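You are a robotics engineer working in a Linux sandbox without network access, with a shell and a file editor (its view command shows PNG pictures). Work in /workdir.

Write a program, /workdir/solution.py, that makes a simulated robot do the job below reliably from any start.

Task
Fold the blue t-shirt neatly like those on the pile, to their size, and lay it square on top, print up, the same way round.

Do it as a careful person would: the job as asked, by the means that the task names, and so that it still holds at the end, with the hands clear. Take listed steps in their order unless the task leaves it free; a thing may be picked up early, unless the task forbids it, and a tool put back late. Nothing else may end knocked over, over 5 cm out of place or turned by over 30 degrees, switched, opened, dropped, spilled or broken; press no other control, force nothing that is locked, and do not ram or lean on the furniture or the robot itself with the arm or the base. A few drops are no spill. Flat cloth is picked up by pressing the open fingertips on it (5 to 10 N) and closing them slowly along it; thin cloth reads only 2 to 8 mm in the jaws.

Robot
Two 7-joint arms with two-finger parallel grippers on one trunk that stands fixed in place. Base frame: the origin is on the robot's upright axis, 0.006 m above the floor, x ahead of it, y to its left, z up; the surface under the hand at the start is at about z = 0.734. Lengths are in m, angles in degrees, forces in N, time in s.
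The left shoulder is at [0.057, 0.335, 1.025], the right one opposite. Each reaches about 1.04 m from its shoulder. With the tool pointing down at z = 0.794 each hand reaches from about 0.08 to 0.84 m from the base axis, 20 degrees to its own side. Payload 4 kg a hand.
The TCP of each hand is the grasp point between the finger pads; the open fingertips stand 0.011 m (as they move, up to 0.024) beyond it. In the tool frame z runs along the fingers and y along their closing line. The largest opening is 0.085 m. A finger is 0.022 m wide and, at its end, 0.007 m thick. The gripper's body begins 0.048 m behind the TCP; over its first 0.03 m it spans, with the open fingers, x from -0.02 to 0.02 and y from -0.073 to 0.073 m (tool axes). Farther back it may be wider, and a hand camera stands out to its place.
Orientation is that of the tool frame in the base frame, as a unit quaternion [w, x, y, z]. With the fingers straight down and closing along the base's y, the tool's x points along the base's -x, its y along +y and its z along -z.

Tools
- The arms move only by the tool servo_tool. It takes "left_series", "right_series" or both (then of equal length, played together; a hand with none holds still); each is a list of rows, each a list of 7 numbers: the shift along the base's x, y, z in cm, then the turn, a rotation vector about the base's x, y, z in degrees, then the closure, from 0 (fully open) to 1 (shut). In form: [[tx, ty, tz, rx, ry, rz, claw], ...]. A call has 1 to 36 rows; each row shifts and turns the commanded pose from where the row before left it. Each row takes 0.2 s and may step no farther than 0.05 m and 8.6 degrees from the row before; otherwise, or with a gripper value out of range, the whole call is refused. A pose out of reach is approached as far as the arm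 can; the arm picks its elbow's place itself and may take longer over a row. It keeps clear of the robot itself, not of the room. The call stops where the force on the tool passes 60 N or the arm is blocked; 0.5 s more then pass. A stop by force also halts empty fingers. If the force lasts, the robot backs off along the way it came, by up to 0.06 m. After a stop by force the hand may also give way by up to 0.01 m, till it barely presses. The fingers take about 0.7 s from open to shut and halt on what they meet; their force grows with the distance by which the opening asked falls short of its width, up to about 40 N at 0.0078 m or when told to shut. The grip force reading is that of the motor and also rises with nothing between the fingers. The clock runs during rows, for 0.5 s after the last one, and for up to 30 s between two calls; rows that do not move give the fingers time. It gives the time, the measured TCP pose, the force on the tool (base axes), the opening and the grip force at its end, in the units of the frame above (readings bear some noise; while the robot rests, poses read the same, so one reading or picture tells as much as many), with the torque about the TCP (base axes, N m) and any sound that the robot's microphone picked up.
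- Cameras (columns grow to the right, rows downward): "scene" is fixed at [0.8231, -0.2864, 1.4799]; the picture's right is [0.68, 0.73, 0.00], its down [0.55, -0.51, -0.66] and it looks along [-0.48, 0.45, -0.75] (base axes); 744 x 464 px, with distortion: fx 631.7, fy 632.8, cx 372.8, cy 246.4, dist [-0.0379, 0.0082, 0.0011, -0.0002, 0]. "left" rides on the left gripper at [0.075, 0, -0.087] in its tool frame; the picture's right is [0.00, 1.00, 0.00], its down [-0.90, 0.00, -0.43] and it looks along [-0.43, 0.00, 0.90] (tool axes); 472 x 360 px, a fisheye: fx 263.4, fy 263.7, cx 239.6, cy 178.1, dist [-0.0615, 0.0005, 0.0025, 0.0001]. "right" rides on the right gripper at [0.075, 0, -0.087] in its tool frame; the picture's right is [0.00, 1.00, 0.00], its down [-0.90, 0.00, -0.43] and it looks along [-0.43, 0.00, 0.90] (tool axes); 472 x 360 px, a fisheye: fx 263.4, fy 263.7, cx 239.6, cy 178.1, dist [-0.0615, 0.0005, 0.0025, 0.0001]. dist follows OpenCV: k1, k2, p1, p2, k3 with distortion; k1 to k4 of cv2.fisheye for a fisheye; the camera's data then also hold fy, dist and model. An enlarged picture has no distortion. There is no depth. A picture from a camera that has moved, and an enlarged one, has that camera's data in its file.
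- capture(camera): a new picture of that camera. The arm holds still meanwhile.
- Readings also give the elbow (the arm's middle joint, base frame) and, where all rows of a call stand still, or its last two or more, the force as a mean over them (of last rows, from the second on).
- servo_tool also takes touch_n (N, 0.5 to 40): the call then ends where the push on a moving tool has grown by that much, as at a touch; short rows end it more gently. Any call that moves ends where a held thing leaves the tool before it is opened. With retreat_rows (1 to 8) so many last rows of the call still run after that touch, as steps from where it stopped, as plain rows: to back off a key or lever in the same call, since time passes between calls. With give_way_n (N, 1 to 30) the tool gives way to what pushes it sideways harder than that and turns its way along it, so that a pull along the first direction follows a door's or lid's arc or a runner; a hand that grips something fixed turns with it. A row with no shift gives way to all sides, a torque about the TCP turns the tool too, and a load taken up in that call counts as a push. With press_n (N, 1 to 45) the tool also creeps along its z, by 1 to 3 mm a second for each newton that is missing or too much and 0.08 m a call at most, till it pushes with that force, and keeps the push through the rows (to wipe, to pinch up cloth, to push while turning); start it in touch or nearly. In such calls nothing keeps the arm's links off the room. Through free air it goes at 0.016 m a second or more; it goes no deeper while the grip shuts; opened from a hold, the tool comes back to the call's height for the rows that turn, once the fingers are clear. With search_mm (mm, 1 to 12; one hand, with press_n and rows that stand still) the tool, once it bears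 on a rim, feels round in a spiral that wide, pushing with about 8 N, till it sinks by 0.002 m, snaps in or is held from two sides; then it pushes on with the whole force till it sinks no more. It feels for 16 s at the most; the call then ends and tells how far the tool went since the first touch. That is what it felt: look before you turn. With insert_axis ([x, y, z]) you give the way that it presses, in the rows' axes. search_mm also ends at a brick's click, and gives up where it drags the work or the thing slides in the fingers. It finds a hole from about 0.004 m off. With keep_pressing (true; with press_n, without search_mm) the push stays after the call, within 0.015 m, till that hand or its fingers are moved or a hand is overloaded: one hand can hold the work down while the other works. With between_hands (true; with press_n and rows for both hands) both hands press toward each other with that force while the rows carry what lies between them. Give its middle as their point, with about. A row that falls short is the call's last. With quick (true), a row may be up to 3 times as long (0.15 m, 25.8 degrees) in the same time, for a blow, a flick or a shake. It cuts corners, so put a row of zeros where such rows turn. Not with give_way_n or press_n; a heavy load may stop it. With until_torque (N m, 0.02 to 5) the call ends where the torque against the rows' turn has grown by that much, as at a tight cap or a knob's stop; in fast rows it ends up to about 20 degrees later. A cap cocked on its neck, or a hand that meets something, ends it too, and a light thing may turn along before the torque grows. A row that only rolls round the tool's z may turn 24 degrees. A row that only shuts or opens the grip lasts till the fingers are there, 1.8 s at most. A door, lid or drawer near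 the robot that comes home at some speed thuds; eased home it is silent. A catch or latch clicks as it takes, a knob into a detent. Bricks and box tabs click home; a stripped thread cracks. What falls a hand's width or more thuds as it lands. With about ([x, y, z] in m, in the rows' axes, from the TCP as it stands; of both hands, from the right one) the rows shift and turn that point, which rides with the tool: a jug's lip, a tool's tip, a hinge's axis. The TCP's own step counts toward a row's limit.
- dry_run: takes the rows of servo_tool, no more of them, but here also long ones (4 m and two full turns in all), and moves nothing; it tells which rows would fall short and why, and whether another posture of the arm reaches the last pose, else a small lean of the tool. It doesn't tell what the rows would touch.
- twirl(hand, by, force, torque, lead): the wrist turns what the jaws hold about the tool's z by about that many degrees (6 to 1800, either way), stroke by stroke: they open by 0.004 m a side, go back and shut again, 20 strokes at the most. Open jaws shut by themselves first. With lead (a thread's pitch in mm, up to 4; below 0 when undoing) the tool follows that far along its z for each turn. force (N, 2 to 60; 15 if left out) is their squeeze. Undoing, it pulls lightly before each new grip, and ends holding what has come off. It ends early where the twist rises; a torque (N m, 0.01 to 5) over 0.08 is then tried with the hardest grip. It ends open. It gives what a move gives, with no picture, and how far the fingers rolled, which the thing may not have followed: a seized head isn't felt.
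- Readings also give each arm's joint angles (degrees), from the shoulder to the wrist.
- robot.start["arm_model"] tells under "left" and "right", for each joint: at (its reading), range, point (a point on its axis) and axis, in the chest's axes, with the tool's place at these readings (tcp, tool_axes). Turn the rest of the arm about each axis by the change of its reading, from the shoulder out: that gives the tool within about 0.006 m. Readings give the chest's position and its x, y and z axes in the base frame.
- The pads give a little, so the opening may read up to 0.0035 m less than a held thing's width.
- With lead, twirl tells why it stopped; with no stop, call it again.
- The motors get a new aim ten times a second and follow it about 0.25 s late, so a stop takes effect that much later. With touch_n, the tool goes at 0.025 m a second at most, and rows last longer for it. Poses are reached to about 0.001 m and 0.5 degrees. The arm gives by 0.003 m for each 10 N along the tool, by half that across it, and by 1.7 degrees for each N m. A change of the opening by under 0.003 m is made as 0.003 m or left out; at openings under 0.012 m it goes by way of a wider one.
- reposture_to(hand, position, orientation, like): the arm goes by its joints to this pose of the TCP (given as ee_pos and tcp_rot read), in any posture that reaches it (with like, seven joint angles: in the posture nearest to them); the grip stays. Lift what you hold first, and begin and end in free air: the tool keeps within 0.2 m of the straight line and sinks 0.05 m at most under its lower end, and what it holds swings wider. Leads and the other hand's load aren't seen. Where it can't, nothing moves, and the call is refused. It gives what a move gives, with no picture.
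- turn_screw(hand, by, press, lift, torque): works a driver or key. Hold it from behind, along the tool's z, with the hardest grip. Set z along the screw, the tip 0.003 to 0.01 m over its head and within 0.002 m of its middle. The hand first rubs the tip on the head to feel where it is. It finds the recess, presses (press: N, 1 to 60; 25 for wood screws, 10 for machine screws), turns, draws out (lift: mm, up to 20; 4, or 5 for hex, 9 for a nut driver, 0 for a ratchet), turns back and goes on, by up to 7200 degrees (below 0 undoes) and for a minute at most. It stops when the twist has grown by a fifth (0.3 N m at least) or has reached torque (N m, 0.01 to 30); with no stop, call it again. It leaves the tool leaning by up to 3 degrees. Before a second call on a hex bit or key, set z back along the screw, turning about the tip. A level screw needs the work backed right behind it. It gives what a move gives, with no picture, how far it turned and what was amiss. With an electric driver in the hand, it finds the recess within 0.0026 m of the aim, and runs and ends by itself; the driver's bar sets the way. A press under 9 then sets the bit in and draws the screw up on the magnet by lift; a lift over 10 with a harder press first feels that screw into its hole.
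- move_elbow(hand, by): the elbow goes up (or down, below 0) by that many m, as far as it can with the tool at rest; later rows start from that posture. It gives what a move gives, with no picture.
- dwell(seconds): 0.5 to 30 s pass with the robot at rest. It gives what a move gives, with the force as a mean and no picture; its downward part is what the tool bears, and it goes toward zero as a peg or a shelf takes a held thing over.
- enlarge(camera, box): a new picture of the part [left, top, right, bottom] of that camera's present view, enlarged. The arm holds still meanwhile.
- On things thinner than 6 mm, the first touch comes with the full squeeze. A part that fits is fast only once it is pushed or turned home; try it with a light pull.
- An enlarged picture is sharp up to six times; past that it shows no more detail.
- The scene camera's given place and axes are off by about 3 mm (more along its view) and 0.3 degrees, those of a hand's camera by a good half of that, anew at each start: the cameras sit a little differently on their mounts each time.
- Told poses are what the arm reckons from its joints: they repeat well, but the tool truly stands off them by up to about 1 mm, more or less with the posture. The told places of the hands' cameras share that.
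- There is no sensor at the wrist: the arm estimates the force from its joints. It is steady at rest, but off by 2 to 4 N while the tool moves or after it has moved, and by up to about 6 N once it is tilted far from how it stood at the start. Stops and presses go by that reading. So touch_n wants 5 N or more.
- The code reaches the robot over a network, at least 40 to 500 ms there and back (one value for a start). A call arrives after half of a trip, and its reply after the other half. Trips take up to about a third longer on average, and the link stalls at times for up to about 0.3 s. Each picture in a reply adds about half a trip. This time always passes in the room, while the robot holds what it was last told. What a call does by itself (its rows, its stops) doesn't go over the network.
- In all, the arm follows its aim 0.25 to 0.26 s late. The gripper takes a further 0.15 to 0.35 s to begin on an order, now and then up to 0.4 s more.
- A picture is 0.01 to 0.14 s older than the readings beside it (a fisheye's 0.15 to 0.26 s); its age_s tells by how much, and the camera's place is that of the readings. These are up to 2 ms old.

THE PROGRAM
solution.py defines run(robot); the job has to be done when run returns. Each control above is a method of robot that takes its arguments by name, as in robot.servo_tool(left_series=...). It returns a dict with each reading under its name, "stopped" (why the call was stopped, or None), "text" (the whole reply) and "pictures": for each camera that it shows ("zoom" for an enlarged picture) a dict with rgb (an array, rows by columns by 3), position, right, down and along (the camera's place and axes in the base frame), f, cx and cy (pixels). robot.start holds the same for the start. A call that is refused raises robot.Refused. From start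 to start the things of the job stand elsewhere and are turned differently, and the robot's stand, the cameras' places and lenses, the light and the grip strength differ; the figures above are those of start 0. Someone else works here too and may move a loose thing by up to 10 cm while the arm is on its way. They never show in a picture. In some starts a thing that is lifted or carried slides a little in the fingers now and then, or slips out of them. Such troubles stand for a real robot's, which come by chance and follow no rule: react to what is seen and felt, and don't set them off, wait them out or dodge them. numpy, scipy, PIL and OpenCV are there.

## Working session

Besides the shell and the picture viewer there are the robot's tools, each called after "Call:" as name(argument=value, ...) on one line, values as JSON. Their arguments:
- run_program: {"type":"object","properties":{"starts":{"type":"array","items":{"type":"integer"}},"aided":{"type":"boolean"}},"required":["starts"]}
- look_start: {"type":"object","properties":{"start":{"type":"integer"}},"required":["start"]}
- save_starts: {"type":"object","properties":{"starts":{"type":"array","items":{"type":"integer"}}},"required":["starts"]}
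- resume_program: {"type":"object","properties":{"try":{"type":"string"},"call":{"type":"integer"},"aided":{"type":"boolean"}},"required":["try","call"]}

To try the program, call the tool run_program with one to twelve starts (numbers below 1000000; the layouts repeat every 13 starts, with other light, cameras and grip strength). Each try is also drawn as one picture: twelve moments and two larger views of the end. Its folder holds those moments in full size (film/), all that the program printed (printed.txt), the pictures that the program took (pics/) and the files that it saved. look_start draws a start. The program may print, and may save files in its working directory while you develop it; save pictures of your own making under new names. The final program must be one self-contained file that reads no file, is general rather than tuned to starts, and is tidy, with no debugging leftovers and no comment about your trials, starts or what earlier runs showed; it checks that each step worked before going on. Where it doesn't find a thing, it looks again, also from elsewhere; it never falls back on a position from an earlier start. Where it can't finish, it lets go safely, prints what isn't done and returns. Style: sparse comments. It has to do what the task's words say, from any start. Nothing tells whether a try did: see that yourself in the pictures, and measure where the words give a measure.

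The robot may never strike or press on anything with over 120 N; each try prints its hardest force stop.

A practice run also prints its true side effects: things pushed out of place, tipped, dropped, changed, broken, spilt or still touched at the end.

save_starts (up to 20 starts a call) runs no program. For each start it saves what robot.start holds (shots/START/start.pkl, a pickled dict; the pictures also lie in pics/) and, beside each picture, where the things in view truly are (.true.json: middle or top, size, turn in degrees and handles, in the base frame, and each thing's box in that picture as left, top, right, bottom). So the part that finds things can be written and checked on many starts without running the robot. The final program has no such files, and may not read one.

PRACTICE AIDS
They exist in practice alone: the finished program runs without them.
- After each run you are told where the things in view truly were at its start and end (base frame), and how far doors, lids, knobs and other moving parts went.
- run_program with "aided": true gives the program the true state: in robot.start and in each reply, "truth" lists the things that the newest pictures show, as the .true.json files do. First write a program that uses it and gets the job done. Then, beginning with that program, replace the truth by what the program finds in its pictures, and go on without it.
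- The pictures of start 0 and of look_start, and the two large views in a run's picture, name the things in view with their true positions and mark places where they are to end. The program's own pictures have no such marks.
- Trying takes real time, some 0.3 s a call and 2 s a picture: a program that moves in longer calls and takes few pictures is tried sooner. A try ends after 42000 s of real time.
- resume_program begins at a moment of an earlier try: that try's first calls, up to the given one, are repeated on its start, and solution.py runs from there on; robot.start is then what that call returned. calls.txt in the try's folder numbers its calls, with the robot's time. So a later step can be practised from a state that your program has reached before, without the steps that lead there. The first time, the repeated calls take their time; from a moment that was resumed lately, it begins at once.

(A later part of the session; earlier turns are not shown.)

```bash
cd /workdir && cat src/c_job.py; cat dev/e4.py
```

```text
# ---------------------------------------------------------------- the job

BITE = 0.028
V = dict(slack=-0.005, diag=0, low=0.17, bite=0.028, closure=HALF, shake=0)


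def arc(start, end, rise, land, count=7):
    t = np.linspace(0, np.pi, count)
    share = (1 - np.cos(t)) / 2 * 0.6 + 0.4 * t / np.pi
    return np.c_[start + share[:, None] * (end - start), rise * np.sin(t) + land * share]


class Job:
    def __init__(self, robot):
        self.rig = Rig(robot)

    def park(self, hands=HANDS):
        self.rig.go([{h: self.rest[h] for h in hands}], 0.4)
        if len(hands) == 2:
            for hand in hands:
                self.rig.raise_elbow(hand)

    def step_aside(self, hand):
        self.rig.go([{hand: np.array([0.55, 0.35 if hand == "right" else 0.55, 1.25, 180, 25, -10, 0])
                      * [1, SIDE[hand], 1, 1, 1, SIDE[hand], 1]}], 0.4)

    def let_go(self):
        rig = self.rig
        rig.move([{h: rig.shifted(h, closure=min(rig.aim[h][6], HALF)) for h in HANDS}])
        rig.move([{h: rig.shifted(h, [0, 0, over(rig.z + 0.2, rig.aim[h][2])]) for h in HANDS}])
        self.park()

    def survey(self):
        rig = self.rig
        self.rest = {h: np.array([0.38, 0.2 * SIDE[h], 1.27, 180, 25, 0, 0]) for h in HANDS}
        for hand in sorted(HANDS, key=lambda h: SIDE[h] * rig.aim[h][1]):
            rig.reposture(hand, self.rest[hand])
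        rig.robot.dwell(seconds=0.5)
        views = {h: rig.view(h) for h in HANDS}
        self.table = Table(views.values())
        found = views["right"].garments(self.table.mask)
        self.pile = max((Parcel(g) for g in found), key=lambda p: area(p.motif))
        free = places(grow(self.table.mask, -0.07) & ~grow(np.any(found, 0), 0.13))
        spot = free[np.argmin(dist(free, [0.5, 0.2]))]
        rig.z = rig.feel_table("left", spot)
        self.step_aside("left")
        self.top = 0.04
        self.measure_pile()
        low = self.table.local(self.pile.rim)[:, 1].max()
        v = min(max(self.table.local([0.6, 0])[1], low + 0.285), self.table.left - 0.32)
        u = max(0.265, 0.52 - self.table.world([0, v])[0])
        self.bench = Frame(self.table.world([u, v]), self.table.angle)
        self.rest["left"][:2] = 0.49, max(self.bench.origin[1], 0.08)
        self.rest["left"][4] = 37 + heading([0.63, self.bench.origin[0] - 0.78])
        self.rest["right"][:2] = 0.5, min(self.rest["left"][1] - 0.33, -0.12)
        self.park()

    def parcel_near(self, view, xy):
        found = view.garments(grow(self.table.mask, 0.02))
        if not found:
            raise Failure("no folded shirt is in view")
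        return Parcel(min(found, key=lambda g: dist(places(g).mean(0), xy)))

    def measure_pile(self):
        views = [self.rig.look("right", self.pile.origin + [0, y], self.top) for y in (0.08, -0.08)]
        motifs = [places(self.parcel_near(view, self.pile.origin).motif).mean(0) for view in views]
        self.top = common_height(views, motifs) - self.rig.z
        self.pile = self.parcel_near(View(views[0].pic, self.rig.z + self.top - 0.007), self.pile.origin)
        print("pile", self.top, self.pile.origin, self.pile.angle, self.pile.length, self.pile.width)

    def find(self, hand="left", height=0.005):
        view = self.rig.view(hand, height)
        eye = np.array(view.pic["position"])
        shadow = fill(eye[:2] + (self.pile.rim - eye[:2]) * (eye[2] - view.z) / (eye[2] - self.rig.z - self.top))
        found = view.garments(grow(self.table.mask, 0.04) & ~grow(self.pile.mask | shadow, 0.015))
        if not found:
            raise Failure("the shirt was not found")
        return found[0]

    def work(self, tracks, hands=None, speed=0.15, **grip):
        rig = self.rig
        cost, steps = rig.plan(tracks, hands)
        print("work", round(cost), {h: (round(s[0][1]), s[1][2].round(), s[-2][2].round()) for h, s in steps.items()})
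        if len(steps) == 1:
            self.step_aside(OTHER[next(iter(steps))])
        rig.pinch(steps, **grip)
        stops = (2, 5, 7, -1) if dist(*tracks[0].points[[0, -1]]) > 0.3 else (2, -1)
        for first, last in zip(stops, stops[1:]):
            rig.follow(steps, first, last, speed)
        rig.release(steps)
        self.park()

    def draw_out(self, shirt):
        """Hang the shirt from its sharpest tip and trail it along the bench."""
        rig, bench, rim, centre = self.rig, self.bench, shirt.rim, shirt.centre
        i = np.argmax(sharpness(rim, 4) + shirt.sharpness + 600 * dist(rim, centre))
        out = normals(rim, 8)[i]
        xy = rim[i] - 0.016 * out
        path = np.array([[0, 0.18, 0.58], [-0.05, 0.23, 0.5], [-0.06, 0.1, 0.36], [-0.05, -0.09, 0.17],
                         [-0.035, -0.21, 0.04], [-0.03, -0.24, 0.008]])
        points = np.vstack([np.r_[xy, 0], np.r_[(xy + centre) / 2, 0.15], np.r_[centre, 0.42],
                            np.c_[bench.world(path[:, :2]), path[:, 2]]])
        turn = wrap(bench.angle - 90 - heading(out)) * np.clip(np.arange(len(points)) / 2 - 0.5, 0, 1)
        cost, steps = rig.plan([Track(points, heading(out) + 90, turn=turn)], ["left"])
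        print("draw_out", cost)
        self.step_aside("right")
        rig.pinch(steps)
        rig.follow(steps, 2, 5, 0.35)
        rig.shake(steps, 4)
        rig.follow(steps, 5, speed=0.35)
        rig.release(steps)
        self.park()

    def path_over_edge(self, goal, drop, low):
        """Rows of distance, height and slope of the cloth: down past the table's edge and in over it."""
        edge = -self.table.local(goal)[0]
        out = max(edge - 0.07, 0.165 - goal[0])
        return np.array([[edge + 0.12, drop + 0.11, 90], [out, drop + 0.05, 90], [out, low, 90],
                         [edge + 0.1, 0.75 * low, 50], [-0.06, 0.04, 10], [0, 0.008, 0]])

    def spread(self, grips, facing, ends, angle, path, spare, edge):
        """Hang the shirt from two points and lay it down towards the heading `angle`."""
        rig, frame = self.rig, Frame(np.mean(ends, 0), angle)
        middle, line, aim = np.mean(grips, 0), grips[0] - grips[1], frame.local(ends)
        swing = wrap(heading(frame.y * aim[0, 1]) - heading(line))
        turn = (swing + wrap(2 * (angle - facing - swing)) / 2) * np.r_[0, 0, 0.3, 0.65, np.ones(len(path))]
        tracks = []
        for side, grip, (ahead, aside) in zip((1, -1), grips, aim):
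            points = [np.r_[grip, 0]]
            for share, height in ((0, 0.1), (0.3, 0.45 * path[0, 1]), (0.65, 0.72 * path[0, 1])):
                centre = middle + share * (frame.world([path[0, 0], 0]) - middle)
                half = (1 - share) * dist(line, 0) / 2 + share * abs(aside)
                points.append(np.r_[centre + side * half * towards(heading(line) + share * swing), height + share * ahead])
            for x, height, slope in path:
                x, height = np.array([x, height]) + ahead * towards(slope)
                points.append(np.r_[frame.world([x, aside]), height])
            tilt = np.r_[np.zeros(len(points) - 3), 15, 25, 30][:, None] * -frame.x
            tracks.append(Track(points, facing, spare, turn, tilt, edge))
        cost, steps = rig.plan(tracks)
        print("spread", round(cost), list(steps))
        rig.pinch(steps)
        rig.follow(steps, 2, 6, 0.3)
        rig.shake(steps, 5)
        rig.follow(steps, 6, 9)
        rig.view("scene")
        rig.follow(steps, 9)
        rig.release(steps)
        self.park()

    def spread_by_ends(self, shirt):
        rim, bonus = shirt.rim, 0.0003 * shirt.sharpness
        spans = dist(rim[:, None], rim) + bonus + bonus[:, None]
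        ends = sorted(np.unravel_index(spans.argmax(), spans.shape), key=lambda i: -rim[i, 1])
        grips = rim[ends] - 0.016 * normals(rim, 8)[ends]
        half = (dist(*grips) - V["slack"]) / 2
        if V["diag"] == 0:
            goal = Frame(self.bench.world([0.09, 0.03]), self.bench.angle)
            path, angle = self.path_over_edge(goal.origin, 0.28, 0.12), goal.angle
        else:
            goal, drop = Frame(self.bench.world([-0.16, 0.03]), self.bench.angle + 8), 0.28
            run, angle = drop + 0.04, goal.angle + 180
            path = np.array([[0.1 - run, drop + 0.11, 90], [-run, drop + 0.02, 90], [-0.68 * run, 0.68 * drop, 75],
                             [-0.38 * run, 0.34 * drop, 55], [-0.05, 0.04, 15], [0, 0.008, 0]])
        self.spread(grips, heading(grips[0] - grips[1]) - 90, goal.world([[0, half], [0, -half]]), angle, path, 40, False)

    def side_grips(self, shirt, side):
        return shirt.local(shirt.sides()[side]) + [[0.018, -side * V["bite"]], [-0.006, -side * V["bite"]]]

    def spread_by_side(self, shirt):
        """The held side ends far from the robot, so the near side turns the shirt over."""
        turn_over = shirt.motif.any() or shirt.openness < 0.75
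        side = max(shirt.sides(), key=lambda s: s * shirt.y[0] * (-1 if turn_over else 1))
        grips = shirt.world(self.side_grips(shirt, side))
        ends = self.bench.world(np.array([[0.14, 0.195], [0.215, -0.118]]) * [1, np.sign(-shirt.x @ self.bench.y)])
        self.spread(grips, heading(side * shirt.y), ends, self.bench.angle,
                    self.path_over_edge(ends.mean(0), 0.42, V["low"]), 15, True)

    def flatten(self):
        last, hangs = None, 0
        for _ in range(6):
            shirt = Shirt(self.find())
            body = np.abs(PATTERN[:, 1]) < 0.17
            shoulders = body & (PATTERN[:, 0] > 0.3)
            print("shirt", round(shirt.openness, 2), round(shirt.merit(shirt), 2), shirt.motif.any(), len(shirt.sides()),
                  np.array([shirt.gaps[m].max() for m in (shoulders, body & ~shoulders, PATTERN[:, 1] > 0.17, PATTERN[:, 1] < -0.17)]))
            if shirt.openness > 0.85 and len(shirt.sides()) == 2 and not shirt.motif.any():
                if (shirt.gaps[body].max() < 0.018 and shirt.gaps.max() < 0.03) or hangs > 1:
                    return shirt
            if shirt.openness > 0.47 and shirt.sides():
                last = self.spread_by_side
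                hangs += 1
            elif dist(shirt.rim[:, None], shirt.rim).max() > 0.38 and last != self.spread_by_ends:
                last = self.spread_by_ends
            else:
                last = self.draw_out
            try:
                last(shirt)
            except Slipped:
                print("SLIPPED")
                self.let_go()
        raise Failure("the shirt could not be spread flat")

    def fold(self, starts, ends, land=0.012, tilt=30, dip=0, **grip):
        tracks = []
        for start, end in zip(starts, ends):
            points = arc(start, end, 0.4 * dist(start, end), land)
            lean = np.linspace(0, tilt, len(points))[:, None] * unit(start - end)
            tracks.append(Track(points, heading(start - end), 15, tilt=lean, edge=True, dip=dip))
        self.work(tracks, **grip)

    def fold_side(self, shirt, side):
        starts = self.side_grips(shirt, side)
        ends = starts * [1, -1] + [[0, side * 0.184], [0, side * 0.208]]
        self.fold(shirt.world(starts), shirt.world(ends), closure=V["closure"])

    def fold_in_half(self, shirt):
        p = shirt.local(outline(self.find(height=0.008)))
        hem, neck = np.median(p[(abs(p[:, 1]) < 0.06) & (p[:, 0] < 0.1), 0]), p[:, 0].max()
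        edges = lambda a, b: np.array([np.median(p[(p[:, 0] > a) & (p[:, 0] < b) & (s * p[:, 1] > 0), 1]) for s in (1, -1)])
        low, high = edges(0.015, 0.05), edges(0.33, 0.38)
        print("strip", round(hem, 3), round(neck, 3), low, edges(0.18, 0.24), high)
        starts = np.c_[np.full(2, hem + V["bite"]), low + [-0.016, 0.016]]
        ends = starts * [-1, 1] + [2 * (neck - 0.224) - 0.012, high.mean() - low.mean()]
        self.fold(shirt.world(starts), shirt.world(ends), land=0.022, dip=10, thickness=0.001)
        return Frame(shirt.world([neck - 0.112, high.mean()]), shirt.angle)

    def stack(self, parcel):
        """Carry the folded shirt by its fold and trail it onto the pile."""
        rig = self.rig
        self.step_aside("left")
        pile = self.pile = self.parcel_near(rig.look("right", self.pile.origin, self.top - 0.007), self.pile.origin)
        print("pile", pile.origin, pile.angle, pile.length, pile.width)
        hang, back = parcel.length - BITE, BITE - parcel.length / 2
        up = [np.r_[parcel.world([back + x * hang, 0]), z * hang] for x, z in ((0, 0), (0.05, 0.35), (0.3, 0.8), (0.55, 1.5))]
        down = [np.r_[pile.world([back - 0.011 + x * hang, 0]), self.top + 0.012 + z * hang]
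                for x, z in ((1.25, 1.3), (1.25, 0.95), (0.95, 0.85), (0.5, 0.65), (0.2, 0.4), (0.04, 0.15), (0, 0))]
        turn = wrap(pile.angle - parcel.angle + 180) * np.r_[np.zeros(len(up)), np.ones(len(down))]
        tilt = np.r_[np.zeros(len(up) + 3), 10, 20, 30, 35][:, None] * pile.x
        cost, steps = rig.plan([Track(up + down, parcel.angle + 180, 1, turn, tilt, True, 14)], ["right"])
        print("stack", round(cost), steps["right"][1][2].round(), steps["right"][-2][2].round())
        rig.pinch(steps, 0.45, 0.002)
        rig.follow(steps, 2, 6, 0.15)
        if V["shake"]:
            rig.go([rig.way(steps, 5, rise=rise) for rise in (0.045, 0) * 3])
        rig.view("left")
        rig.follow(steps, 6, 9, 0.15)
        rig.follow(steps, 9, speed=0.15)
        rig.release(steps, HALF)
def experiment(job,n,robot):
    k=n%13; fake='fake' in vars(robot)
    V.update(diag=k%2,low=[0.17,0.27][k%3==2],bite=[0.028,0.022][k//2%2],closure=[0.5,0.58][k//2%2],shake=k//4%2); print(V)
    job.survey(); print(job.rig.z,job.bench.origin); B=job.bench
    if fake:
        job.spread_by_ends(Shirt(fill(B.world([[-0.13,0.21],[0,0.15],[0,-0.1],[-0.03,-0.25],[-0.13,-0.1]]))))
        F=Frame(B.world([0.0,0.21]),B.angle-90); job.find=lambda *a,**k:fill(F.world(PATTERN)); shirt=Shirt(job.find())
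        job.spread_by_side(shirt); job.find=lambda *a,**k:fill(F.world(np.clip(PATTERN,[-1,-0.09],[1,0.09])))
    else: shirt=job.flatten()
    job.fold_side(shirt,1); job.find(); job.fold_side(shirt,-1)
    G=job.fold_in_half(shirt)
    job.step_aside('right'); v=job.rig.look('left',G.origin,0.012)
    P=job.parcel_near(v,G.origin); print('parcel',G.local(P.origin),round(wrap(2*(P.angle-G.angle))/2,1),np.array([P.length,P.width,P.fullness]))
    if fake: Frame.__init__(P,G.origin,G.angle); P.length=0.225
    if abs(wrap(P.angle-G.angle))>90: Frame.__init__(P,P.origin,P.angle+180)
    job.stack(P)
    job.rig.look('right',job.pile.origin,job.top+0.012); job.park(); job.rig.view('right'); job.rig.view('scene')
```

```bash
cd /workdir && cat dev/mock.py dev/hook.py dev/seq.py dev/top.py; ls runs | tail -30; ls runs/012*2* | head -30
```

```text
# kinematic stand-in: checks rows and joint limits, shows a fixed top view
import os,sys,glob,pickle; sys.path[:0]=['/workdir/dev']
sys.path.insert(0,'/workdir')
import numpy as np
from solution import *
from cam import load
class Mock:
    class Refused(Exception): pass
    def __init__(s,i):
        s.start=pickle.load(open(f'/workdir/shots/{i}/start.pkl','rb')); s.i=i; s.t=0
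        s.arms={h:Arm(s.start['arm_model'][h],np.array(s.start['chest position'])) for h in HANDS}
        s.q={h:np.radians(s.start[h+'_joint angles']) for h in HANDS}; s.c={h:0 for h in HANDS}; s.ey=9; s.gap=1
    def state(s,stopped=None):
        r={'stopped':stopped,'text':'','clock':s.t}
        for h in HANDS:
            p,R,P,_=s.arms[h].forward(s.q[h]); x,y,z,w=Rotation.from_matrix(R).as_quat()
            r.update({h+'_ee_pos':p.tolist(),h+'_tcp_rot':[w,x,y,z],h+'_elbow':P[3].tolist(),h+'_gripper_width':max(0.004,0.085*(1-s.c[h])),h+'_grasp_force':30,h+'_force':[0,0,0],h+'_joint angles':np.degrees(s.q[h]).tolist()})
        return r
    def dwell(s,seconds): return s.state()
    def reposture_to(s,hand,position,orientation,like):
        s.q[hand]=np.radians(like); assert dist(s.arms[hand].forward(s.q[hand])[0],position)<0.003; return s.state()
    def move_elbow(s,hand,by):
        a=s.arms[hand]; q=s.q[hand]; p,R,_,_=a.forward(q)
        for _ in range(60):
            y,Ry,P,A=a.forward(q); J=np.vstack([np.cross(A,y-P).T,A.T]); n=np.linalg.svd(J)[2][-1]; g=np.cross(A[:3],P[3]-P[:3])[:,2]@n[:3]
            q=q+np.clip(2*g,-.05,.05)*n+np.linalg.pinv(J)@np.r_[p-y,Rotation.from_matrix(R@Ry.T).as_rotvec()]
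        s.q[hand]=q; s.t+=2; return s.state()
    def capture(s,camera):
        return {'pictures':{camera:load(sorted(glob.glob(f'/workdir/runs/004_start{s.i}/pics/*_{camera}.png'))[-1])}}
    def servo_tool(s,quick=False,touch_n=None,**kw):
        import traceback
        who='/'.join(f.name for f in traceback.extract_stack()[:-1] if f.filename.endswith('solution.py') and f.name not in('go','move','experiment'))
        hs=[h for h in HANDS if h+'_series' in kw]; tg={h:list(s.arms[h].forward(s.q[h])[:2]) for h in hs}; said=set()
        for k in range(len(kw[hs[0]+'_series'])):
            s.t+=0.2
            for h in hs:
                row=np.array(kw[h+'_series'][k]); m=3 if quick else 1; a=s.arms[h]
                assert dist(row[:3],0)<=5*m and dist(row[3:6],0)<=8.6*m and 0<=row[6]<=1,row
                tg[h]=[tg[h][0]+row[:3]/100,Rotation.from_rotvec(row[3:6],degrees=True).as_matrix()@tg[h][1]]; s.c[h]=row[6]; q=s.q[h]
                for _ in range(6):
                    y,Ry,P,A=a.forward(q); e=np.r_[tg[h][0]-y,Rotation.from_matrix(tg[h][1]@Ry.T).as_rotvec()]
                    J=np.vstack([np.cross(A,y-P).T,A.T]); q=q+J.T@np.linalg.solve(J@J.T+1e-5*np.eye(6),e)
                s.q[h]=q; bad=(q<a.range[:,0]+0.03)|(q>a.range[:,1]-0.03)
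                if (bad.any() or dist(e,0)>0.003) and h not in said: said.add(h); print('  LIMIT',who,h,k,np.degrees(q).round(),y.round(2))
                if h=='right' and hasattr(s.job,'table'):
                    w=s.job.table.local(P[[3,5],:2])[:,1].min()-s.job.table.right
                    if w<s.ey: s.ey=w; s.eyw=who+str(k)
                if touch_n and len(hs)==1 and y[2]<0.762: return s.state('touch')
            B=[]
            for h in HANDS:
                p,R,P,_=s.arms[h].forward(s.q[h]); B.append(np.vstack([p+HAND_BALLS[:,:3]@R.T]+[a+t*(b-a) for a,b in((P[5],P[3]),(P[3],P[1])) for t in(0,.33,.66)]))
            r=np.minimum(RADII,0.055); G=dist(B[0][:,None],B[1][None])-r-r[:,None]; g=G.min(); s.gap=min(s.gap,g)
            if g<0.02 and 'g' not in said: said.add('g'); print('  CLOSE',who,k,round(g,3),np.unravel_index(G.argmin(),G.shape))
        s.t+=1
        if os.environ.get("Q"): print(who,*[np.degrees(s.q[h]).round().astype(int) for h in hs])
        return s.state()
if __name__=='__main__':
    import time,json; np.set_printoptions(precision=3,suppress=True,legacy='1.25')
    for i in map(int,sys.argv[1:] or range(12)):
        import solution; solution.common_height=lambda *a:0.78
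        m=Mock(i); j=Job(m); m.fake=1; m.job=j; m.truth=[{'own_corners':np.random.rand(4,3).tolist(),'neck':[0,0,0]}]; t=time.time()
        try: experiment(j,i,m)
        except Failure as e: print(repr(e))
        print('==',i,j.bench.origin.round(2),round(m.t),'wall',round(m.ey,2),m.eyw,round(j.table.world([0,j.table.right])[1],2),round(m.gap,3),round(time.time()-t))
import os,sys,re,time,pickle,traceback
import numpy as np
class Logged:
    def __init__(s,robot):
        s.r=robot; s.start=dict(robot.start); s.Refused=robot.Refused; s.n=0; s.t0=time.time(); s.job=None; s.truth=robot.start.get('truth')
        if 'arm_model' not in s.start: s.start['arm_model']=pickle.load(open('/workdir/shots/2/start.pkl','rb'))['arm_model']
        s.num=int(re.search(r'start(\d+)',os.getcwd()).group(1)); s.out=sys.stdout
        sys.stdout=open('log.txt','w',buffering=1); np.set_printoptions(precision=3,suppress=True,linewidth=200); os.makedirs('caps',exist_ok=True)
    def __getattr__(s,name):
        def call(**kw):
            who='/'.join(f.name for f in traceback.extract_stack()[:-1] if f.filename.endswith('solution.py') and f.name not in('run','go','move','<module>','<lambda>','experiment'))
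            try: r=getattr(s.r,name)(**kw)
            except s.Refused as e:
                s.n+=1; print(f'#{s.n}',who,'REFUSED',e); raise
            s.n+=1
            if name=='capture':
                tr=r.get('truth'); s.truth=tr or s.truth
                import json; from PIL import Image
                p=r['pictures'][kw['camera']]; f=f"caps/{s.n:03d}_{kw['camera']}"
                Image.fromarray(p['rgb']).save(f+'.png')
                json.dump({**{k:(v.tolist() if hasattr(v,'tolist') else v) for k,v in p.items() if k!='rgb'},'truth':json.dumps(tr),'z':float(s.job.rig.z) if s.job else 0.74,'who':who},open(f+'.json','w'))
                print(f'#{s.n} cap',kw['camera'],who,*[(t['own_corners'],t['neck'],t['lies_open']) for t in tr or [] if 'neck' in t])
            elif 'left_ee_pos' in r:
                print(f"#{s.n} {who} t={r['clock']:.1f} real={time.time()-s.t0:.0f}",*[f"{h[0].upper()}{np.array(r[h+'_ee_pos'])} F{np.round(r[h+'_force']).astype(int)} w{r[h+'_gripper_width']*1000:.1f} g{r[h+'_grasp_force']:.0f} q{r[h+'_joint angles'][2]:.0f},{r[h+'_joint angles'][6]:.0f}" for h in('left','right') if h+'_series' in kw or kw.get('hand')==h],f"e{r['right_elbow'][1]:.2f}",r['stopped'] or '',*[f'{k}: {v}' for k,v in r.items() if 'reach' in k or 'sound' in k])
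            return r
        return call
# seq.py RUN size first last starts... : one row of top views per start (captures of find/look)
import sys,glob,json,os; sys.path.insert(0,'/workdir/dev')
import numpy as np
from top import top; from mont import mont
run,h,a,b=sys.argv[1],int(sys.argv[2]),sys.argv[3],sys.argv[4]; a=int(a); b=None if b=='e' else int(b)
S=sys.argv[5:] or sorted((d.split('start')[1] for d in glob.glob(f'/workdir/runs/{run}_start*')),key=int)
half=float(os.environ.get('H',0.3)); W=os.environ.get('W','find'); rows=[]
import re
for s in S:
    fs=[f for f in sorted(glob.glob(f'/workdir/runs/{run}_start{s}/caps/*.png')) if 'scene' not in f and re.search(W,json.load(open(f[:-4]+'.json'))['who'])][a:b]
    rows.append([top(f,half,2*half/h,dz=float(os.environ.get('DZ',0.005))) for f in fs])
n=max(map(len,rows)); rows=[r for r in rows if r]
mont([im for r in rows for im in r+[np.zeros((h,h,3),np.uint8)]*(n-len(r))],'/workdir/v/m.png',int(os.environ.get('C',n)),h)
# top.py cols size  files... : top views around the shirt with true keypoints
import sys,json; sys.path.insert(0,'/workdir/dev')
import numpy as np, cv2
from cam import *; from mont import mont
def top(f,half=0.36,res=0.0015,c=None,gain=True,dz=0.005):
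    p=load(f); tr=[t for t in json.loads(p['truth']) or [] if 'neck' in t] if 'truth' in p else []
    if c is None:
        if tr: c=np.array(tr[0].get("middle",np.mean(tr[0]["own_corners"],0)))[:2]
        else:
            import sol
            v=sol.View(p,p['z']+dz); box=sol.fill([[0.2,-0.6],[1,-0.6],[1,0.7],[0.2,0.7]]); g=v.garments(box); c=sol.places(g[0]).mean(0) if g else np.array([0.6,0])
    k=dict(x0=c[0]-half,x1=c[0]+half,y0=c[1]-half,y1=c[1]+half,res=res)
    im=ortho(p,p['z']+dz,**k)
    if gain:
        b=(im[...,2].astype(int)-im[...,0]>8); m=np.median(im[...,2][b]) if b.any() else 100
        im=np.clip(255*(im/255.)**(np.log(150/255)/np.log(max(m,10)/255)),0,255).astype(np.uint8)
    for x in np.arange(np.ceil(k['x0']*10)/10,k['x1'],0.1): r=int((k['x1']-x)/res); im[r,:10]=(255,0,0); cv2.putText(im,f'{x:.1f}',(10,r+4),0,0.4,(255,0,0))
    for y in np.arange(np.ceil(k['y0']*10)/10,k['y1'],0.1): q=min(int((k['y1']-y)/res),im.shape[1]-1); im[-10:,q]=(255,0,0); cv2.putText(im,f'{y:.1f}',(q-10,im.shape[0]-12),0,0.4,(255,0,0))
    for t in tr:
        for n,q in zip(['H0','H1','S0','S1','N'],t['own_corners']+[t['neck']]):
            u=(int((k['y1']-q[1])/res),int((k['x1']-q[0])/res)); cv2.circle(im,u,2,(255,0,0),-1); cv2.putText(im,n,(u[0]+3,u[1]),0,0.4,(0,160,0))
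    cv2.putText(im,f.split('runs/')[-1].replace('caps/','')[:-4],(40,12),0,0.45,(200,0,0))
    return im
if __name__=='__main__':
    import os
    half=float(os.environ.get('H',0.36)); h=int(sys.argv[2])
    mont([top(f,half,2*half/h,dz=float(os.environ.get('DZ',0.005))) for f in sys.argv[3:]],'/workdir/v/m.png',int(sys.argv[1]),h)
010_start4
010_start5
010_start6
010_start7
010_start8
010_start9
011_start0
011_start1
011_start10
011_start11
011_start12
011_start3
011_start4
011_start5
011_start6
011_start7
011_start8
011_start9
012_start0
012_start1
012_start10
012_start11
012_start2
012_start3
012_start4
012_start5
012_start6
012_start7
012_start8
012_start9
calls.txt
caps
film
film.png
log.txt
pics
printed.txt
solution.py
```

View /workdir/start0/pics/000_scene.png

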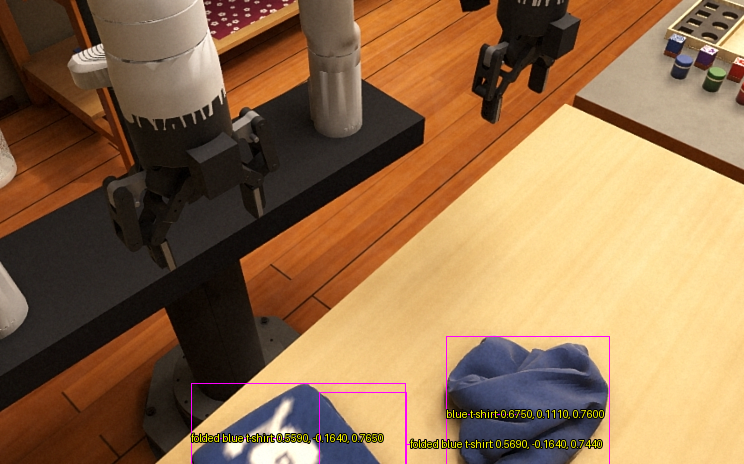

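```bash
cd /workdir && W='flatten|find|look' C=9 H=0.3 python3 dev/seq.py 012 215 0 e 0 2 5 && ls runs/012_start2/caps && grep -v "^#" runs/012_start2/log.txt
```

```text
004_left.json
004_left.png
005_right.json
005_right.png
013_right.json
013_right.png
016_right.json
016_right.png
018_left.json
018_left.png
031_left.json
031_left.png
040_scene.json
040_scene.png
045_left.json
045_left.png
053_scene.json
053_scene.png
059_left.json
059_left.png
068_scene.json
068_scene.png
073_left.json
073_left.png
083_left.json
083_left.png
093_left.json
093_left.png
107_left.json
107_left.png
111_right.json
111_right.png
117_left.json
117_left.png
125_right.json
125_right.png
128_right.json
128_right.png
129_scene.json
129_scene.png
{'slack': -0.005, 'diag': 0, 'low': 0.27, 'bite': 0.022, 'closure': 0.58, 'shake': 0}
pile 0.037635775265589255 [ 0.518 -0.364] -6.3360963235202235 0.22269961643671776 0.1840490066850799
0.7398 [0.59  0.008]
shirt 0.24 0.41 False 0 [0.152 0.301 0.23  0.012]
draw_out 7.173730375630571
offsets [-0.3] [6]
shirt 0.36 0.41 False 0 [0.021 0.29  0.092 0.022]
spread 19 ['left', 'right']
offsets [1.5 0.3] [1, 2]
shirt 0.56 0.4 False 1 [0.195 0.139 0.247 0.041]
spread 87 ['left', 'right']
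offsets [1.5 2.6] [0, 0]
shirt 0.94 0.75 False 2 [0.015 0.036 0.02  0.013]
spread 94 ['left', 'right']
offsets [1.3 1. ] [18, 35]
shirt 1.0 0.92 False 2 [0.006 0.012 0.013 0.012]
work 5 {'left': (93, array([  1., -14.]), array([29., -7.])), 'right': (249, array([ 7., 18.]), array([30., -5.]))}
offsets [1.8 1.5] [14, 19]
work 1 {'left': (77, array([0., 0.]), array([-29.,   7.])), 'right': (257, array([0., 0.]), array([-26.,   8.]))}
offsets [1.6 2.4] [0, 0]
strip -0.006 0.43 [ 0.078 -0.083] [ 0.097 -0.091] [ 0.098 -0.102]
work 20 {'left': (168, array([  2., -11.]), array([ 9., -3.])), 'right': (197, array([25., -3.]), array([31.,  6.]))}
offsets [-0.5 -1.2] [11, 25]
parcel [0.001 0.   ] -1.6 [0.225 0.197 0.906]
pile [ 0.518 -0.365] -6.127207398307291 0.22324633059652904 0.18178796537699
stack 3 [ -3. -14.] [13. -4.]
offsets [-1.3] [14]
```

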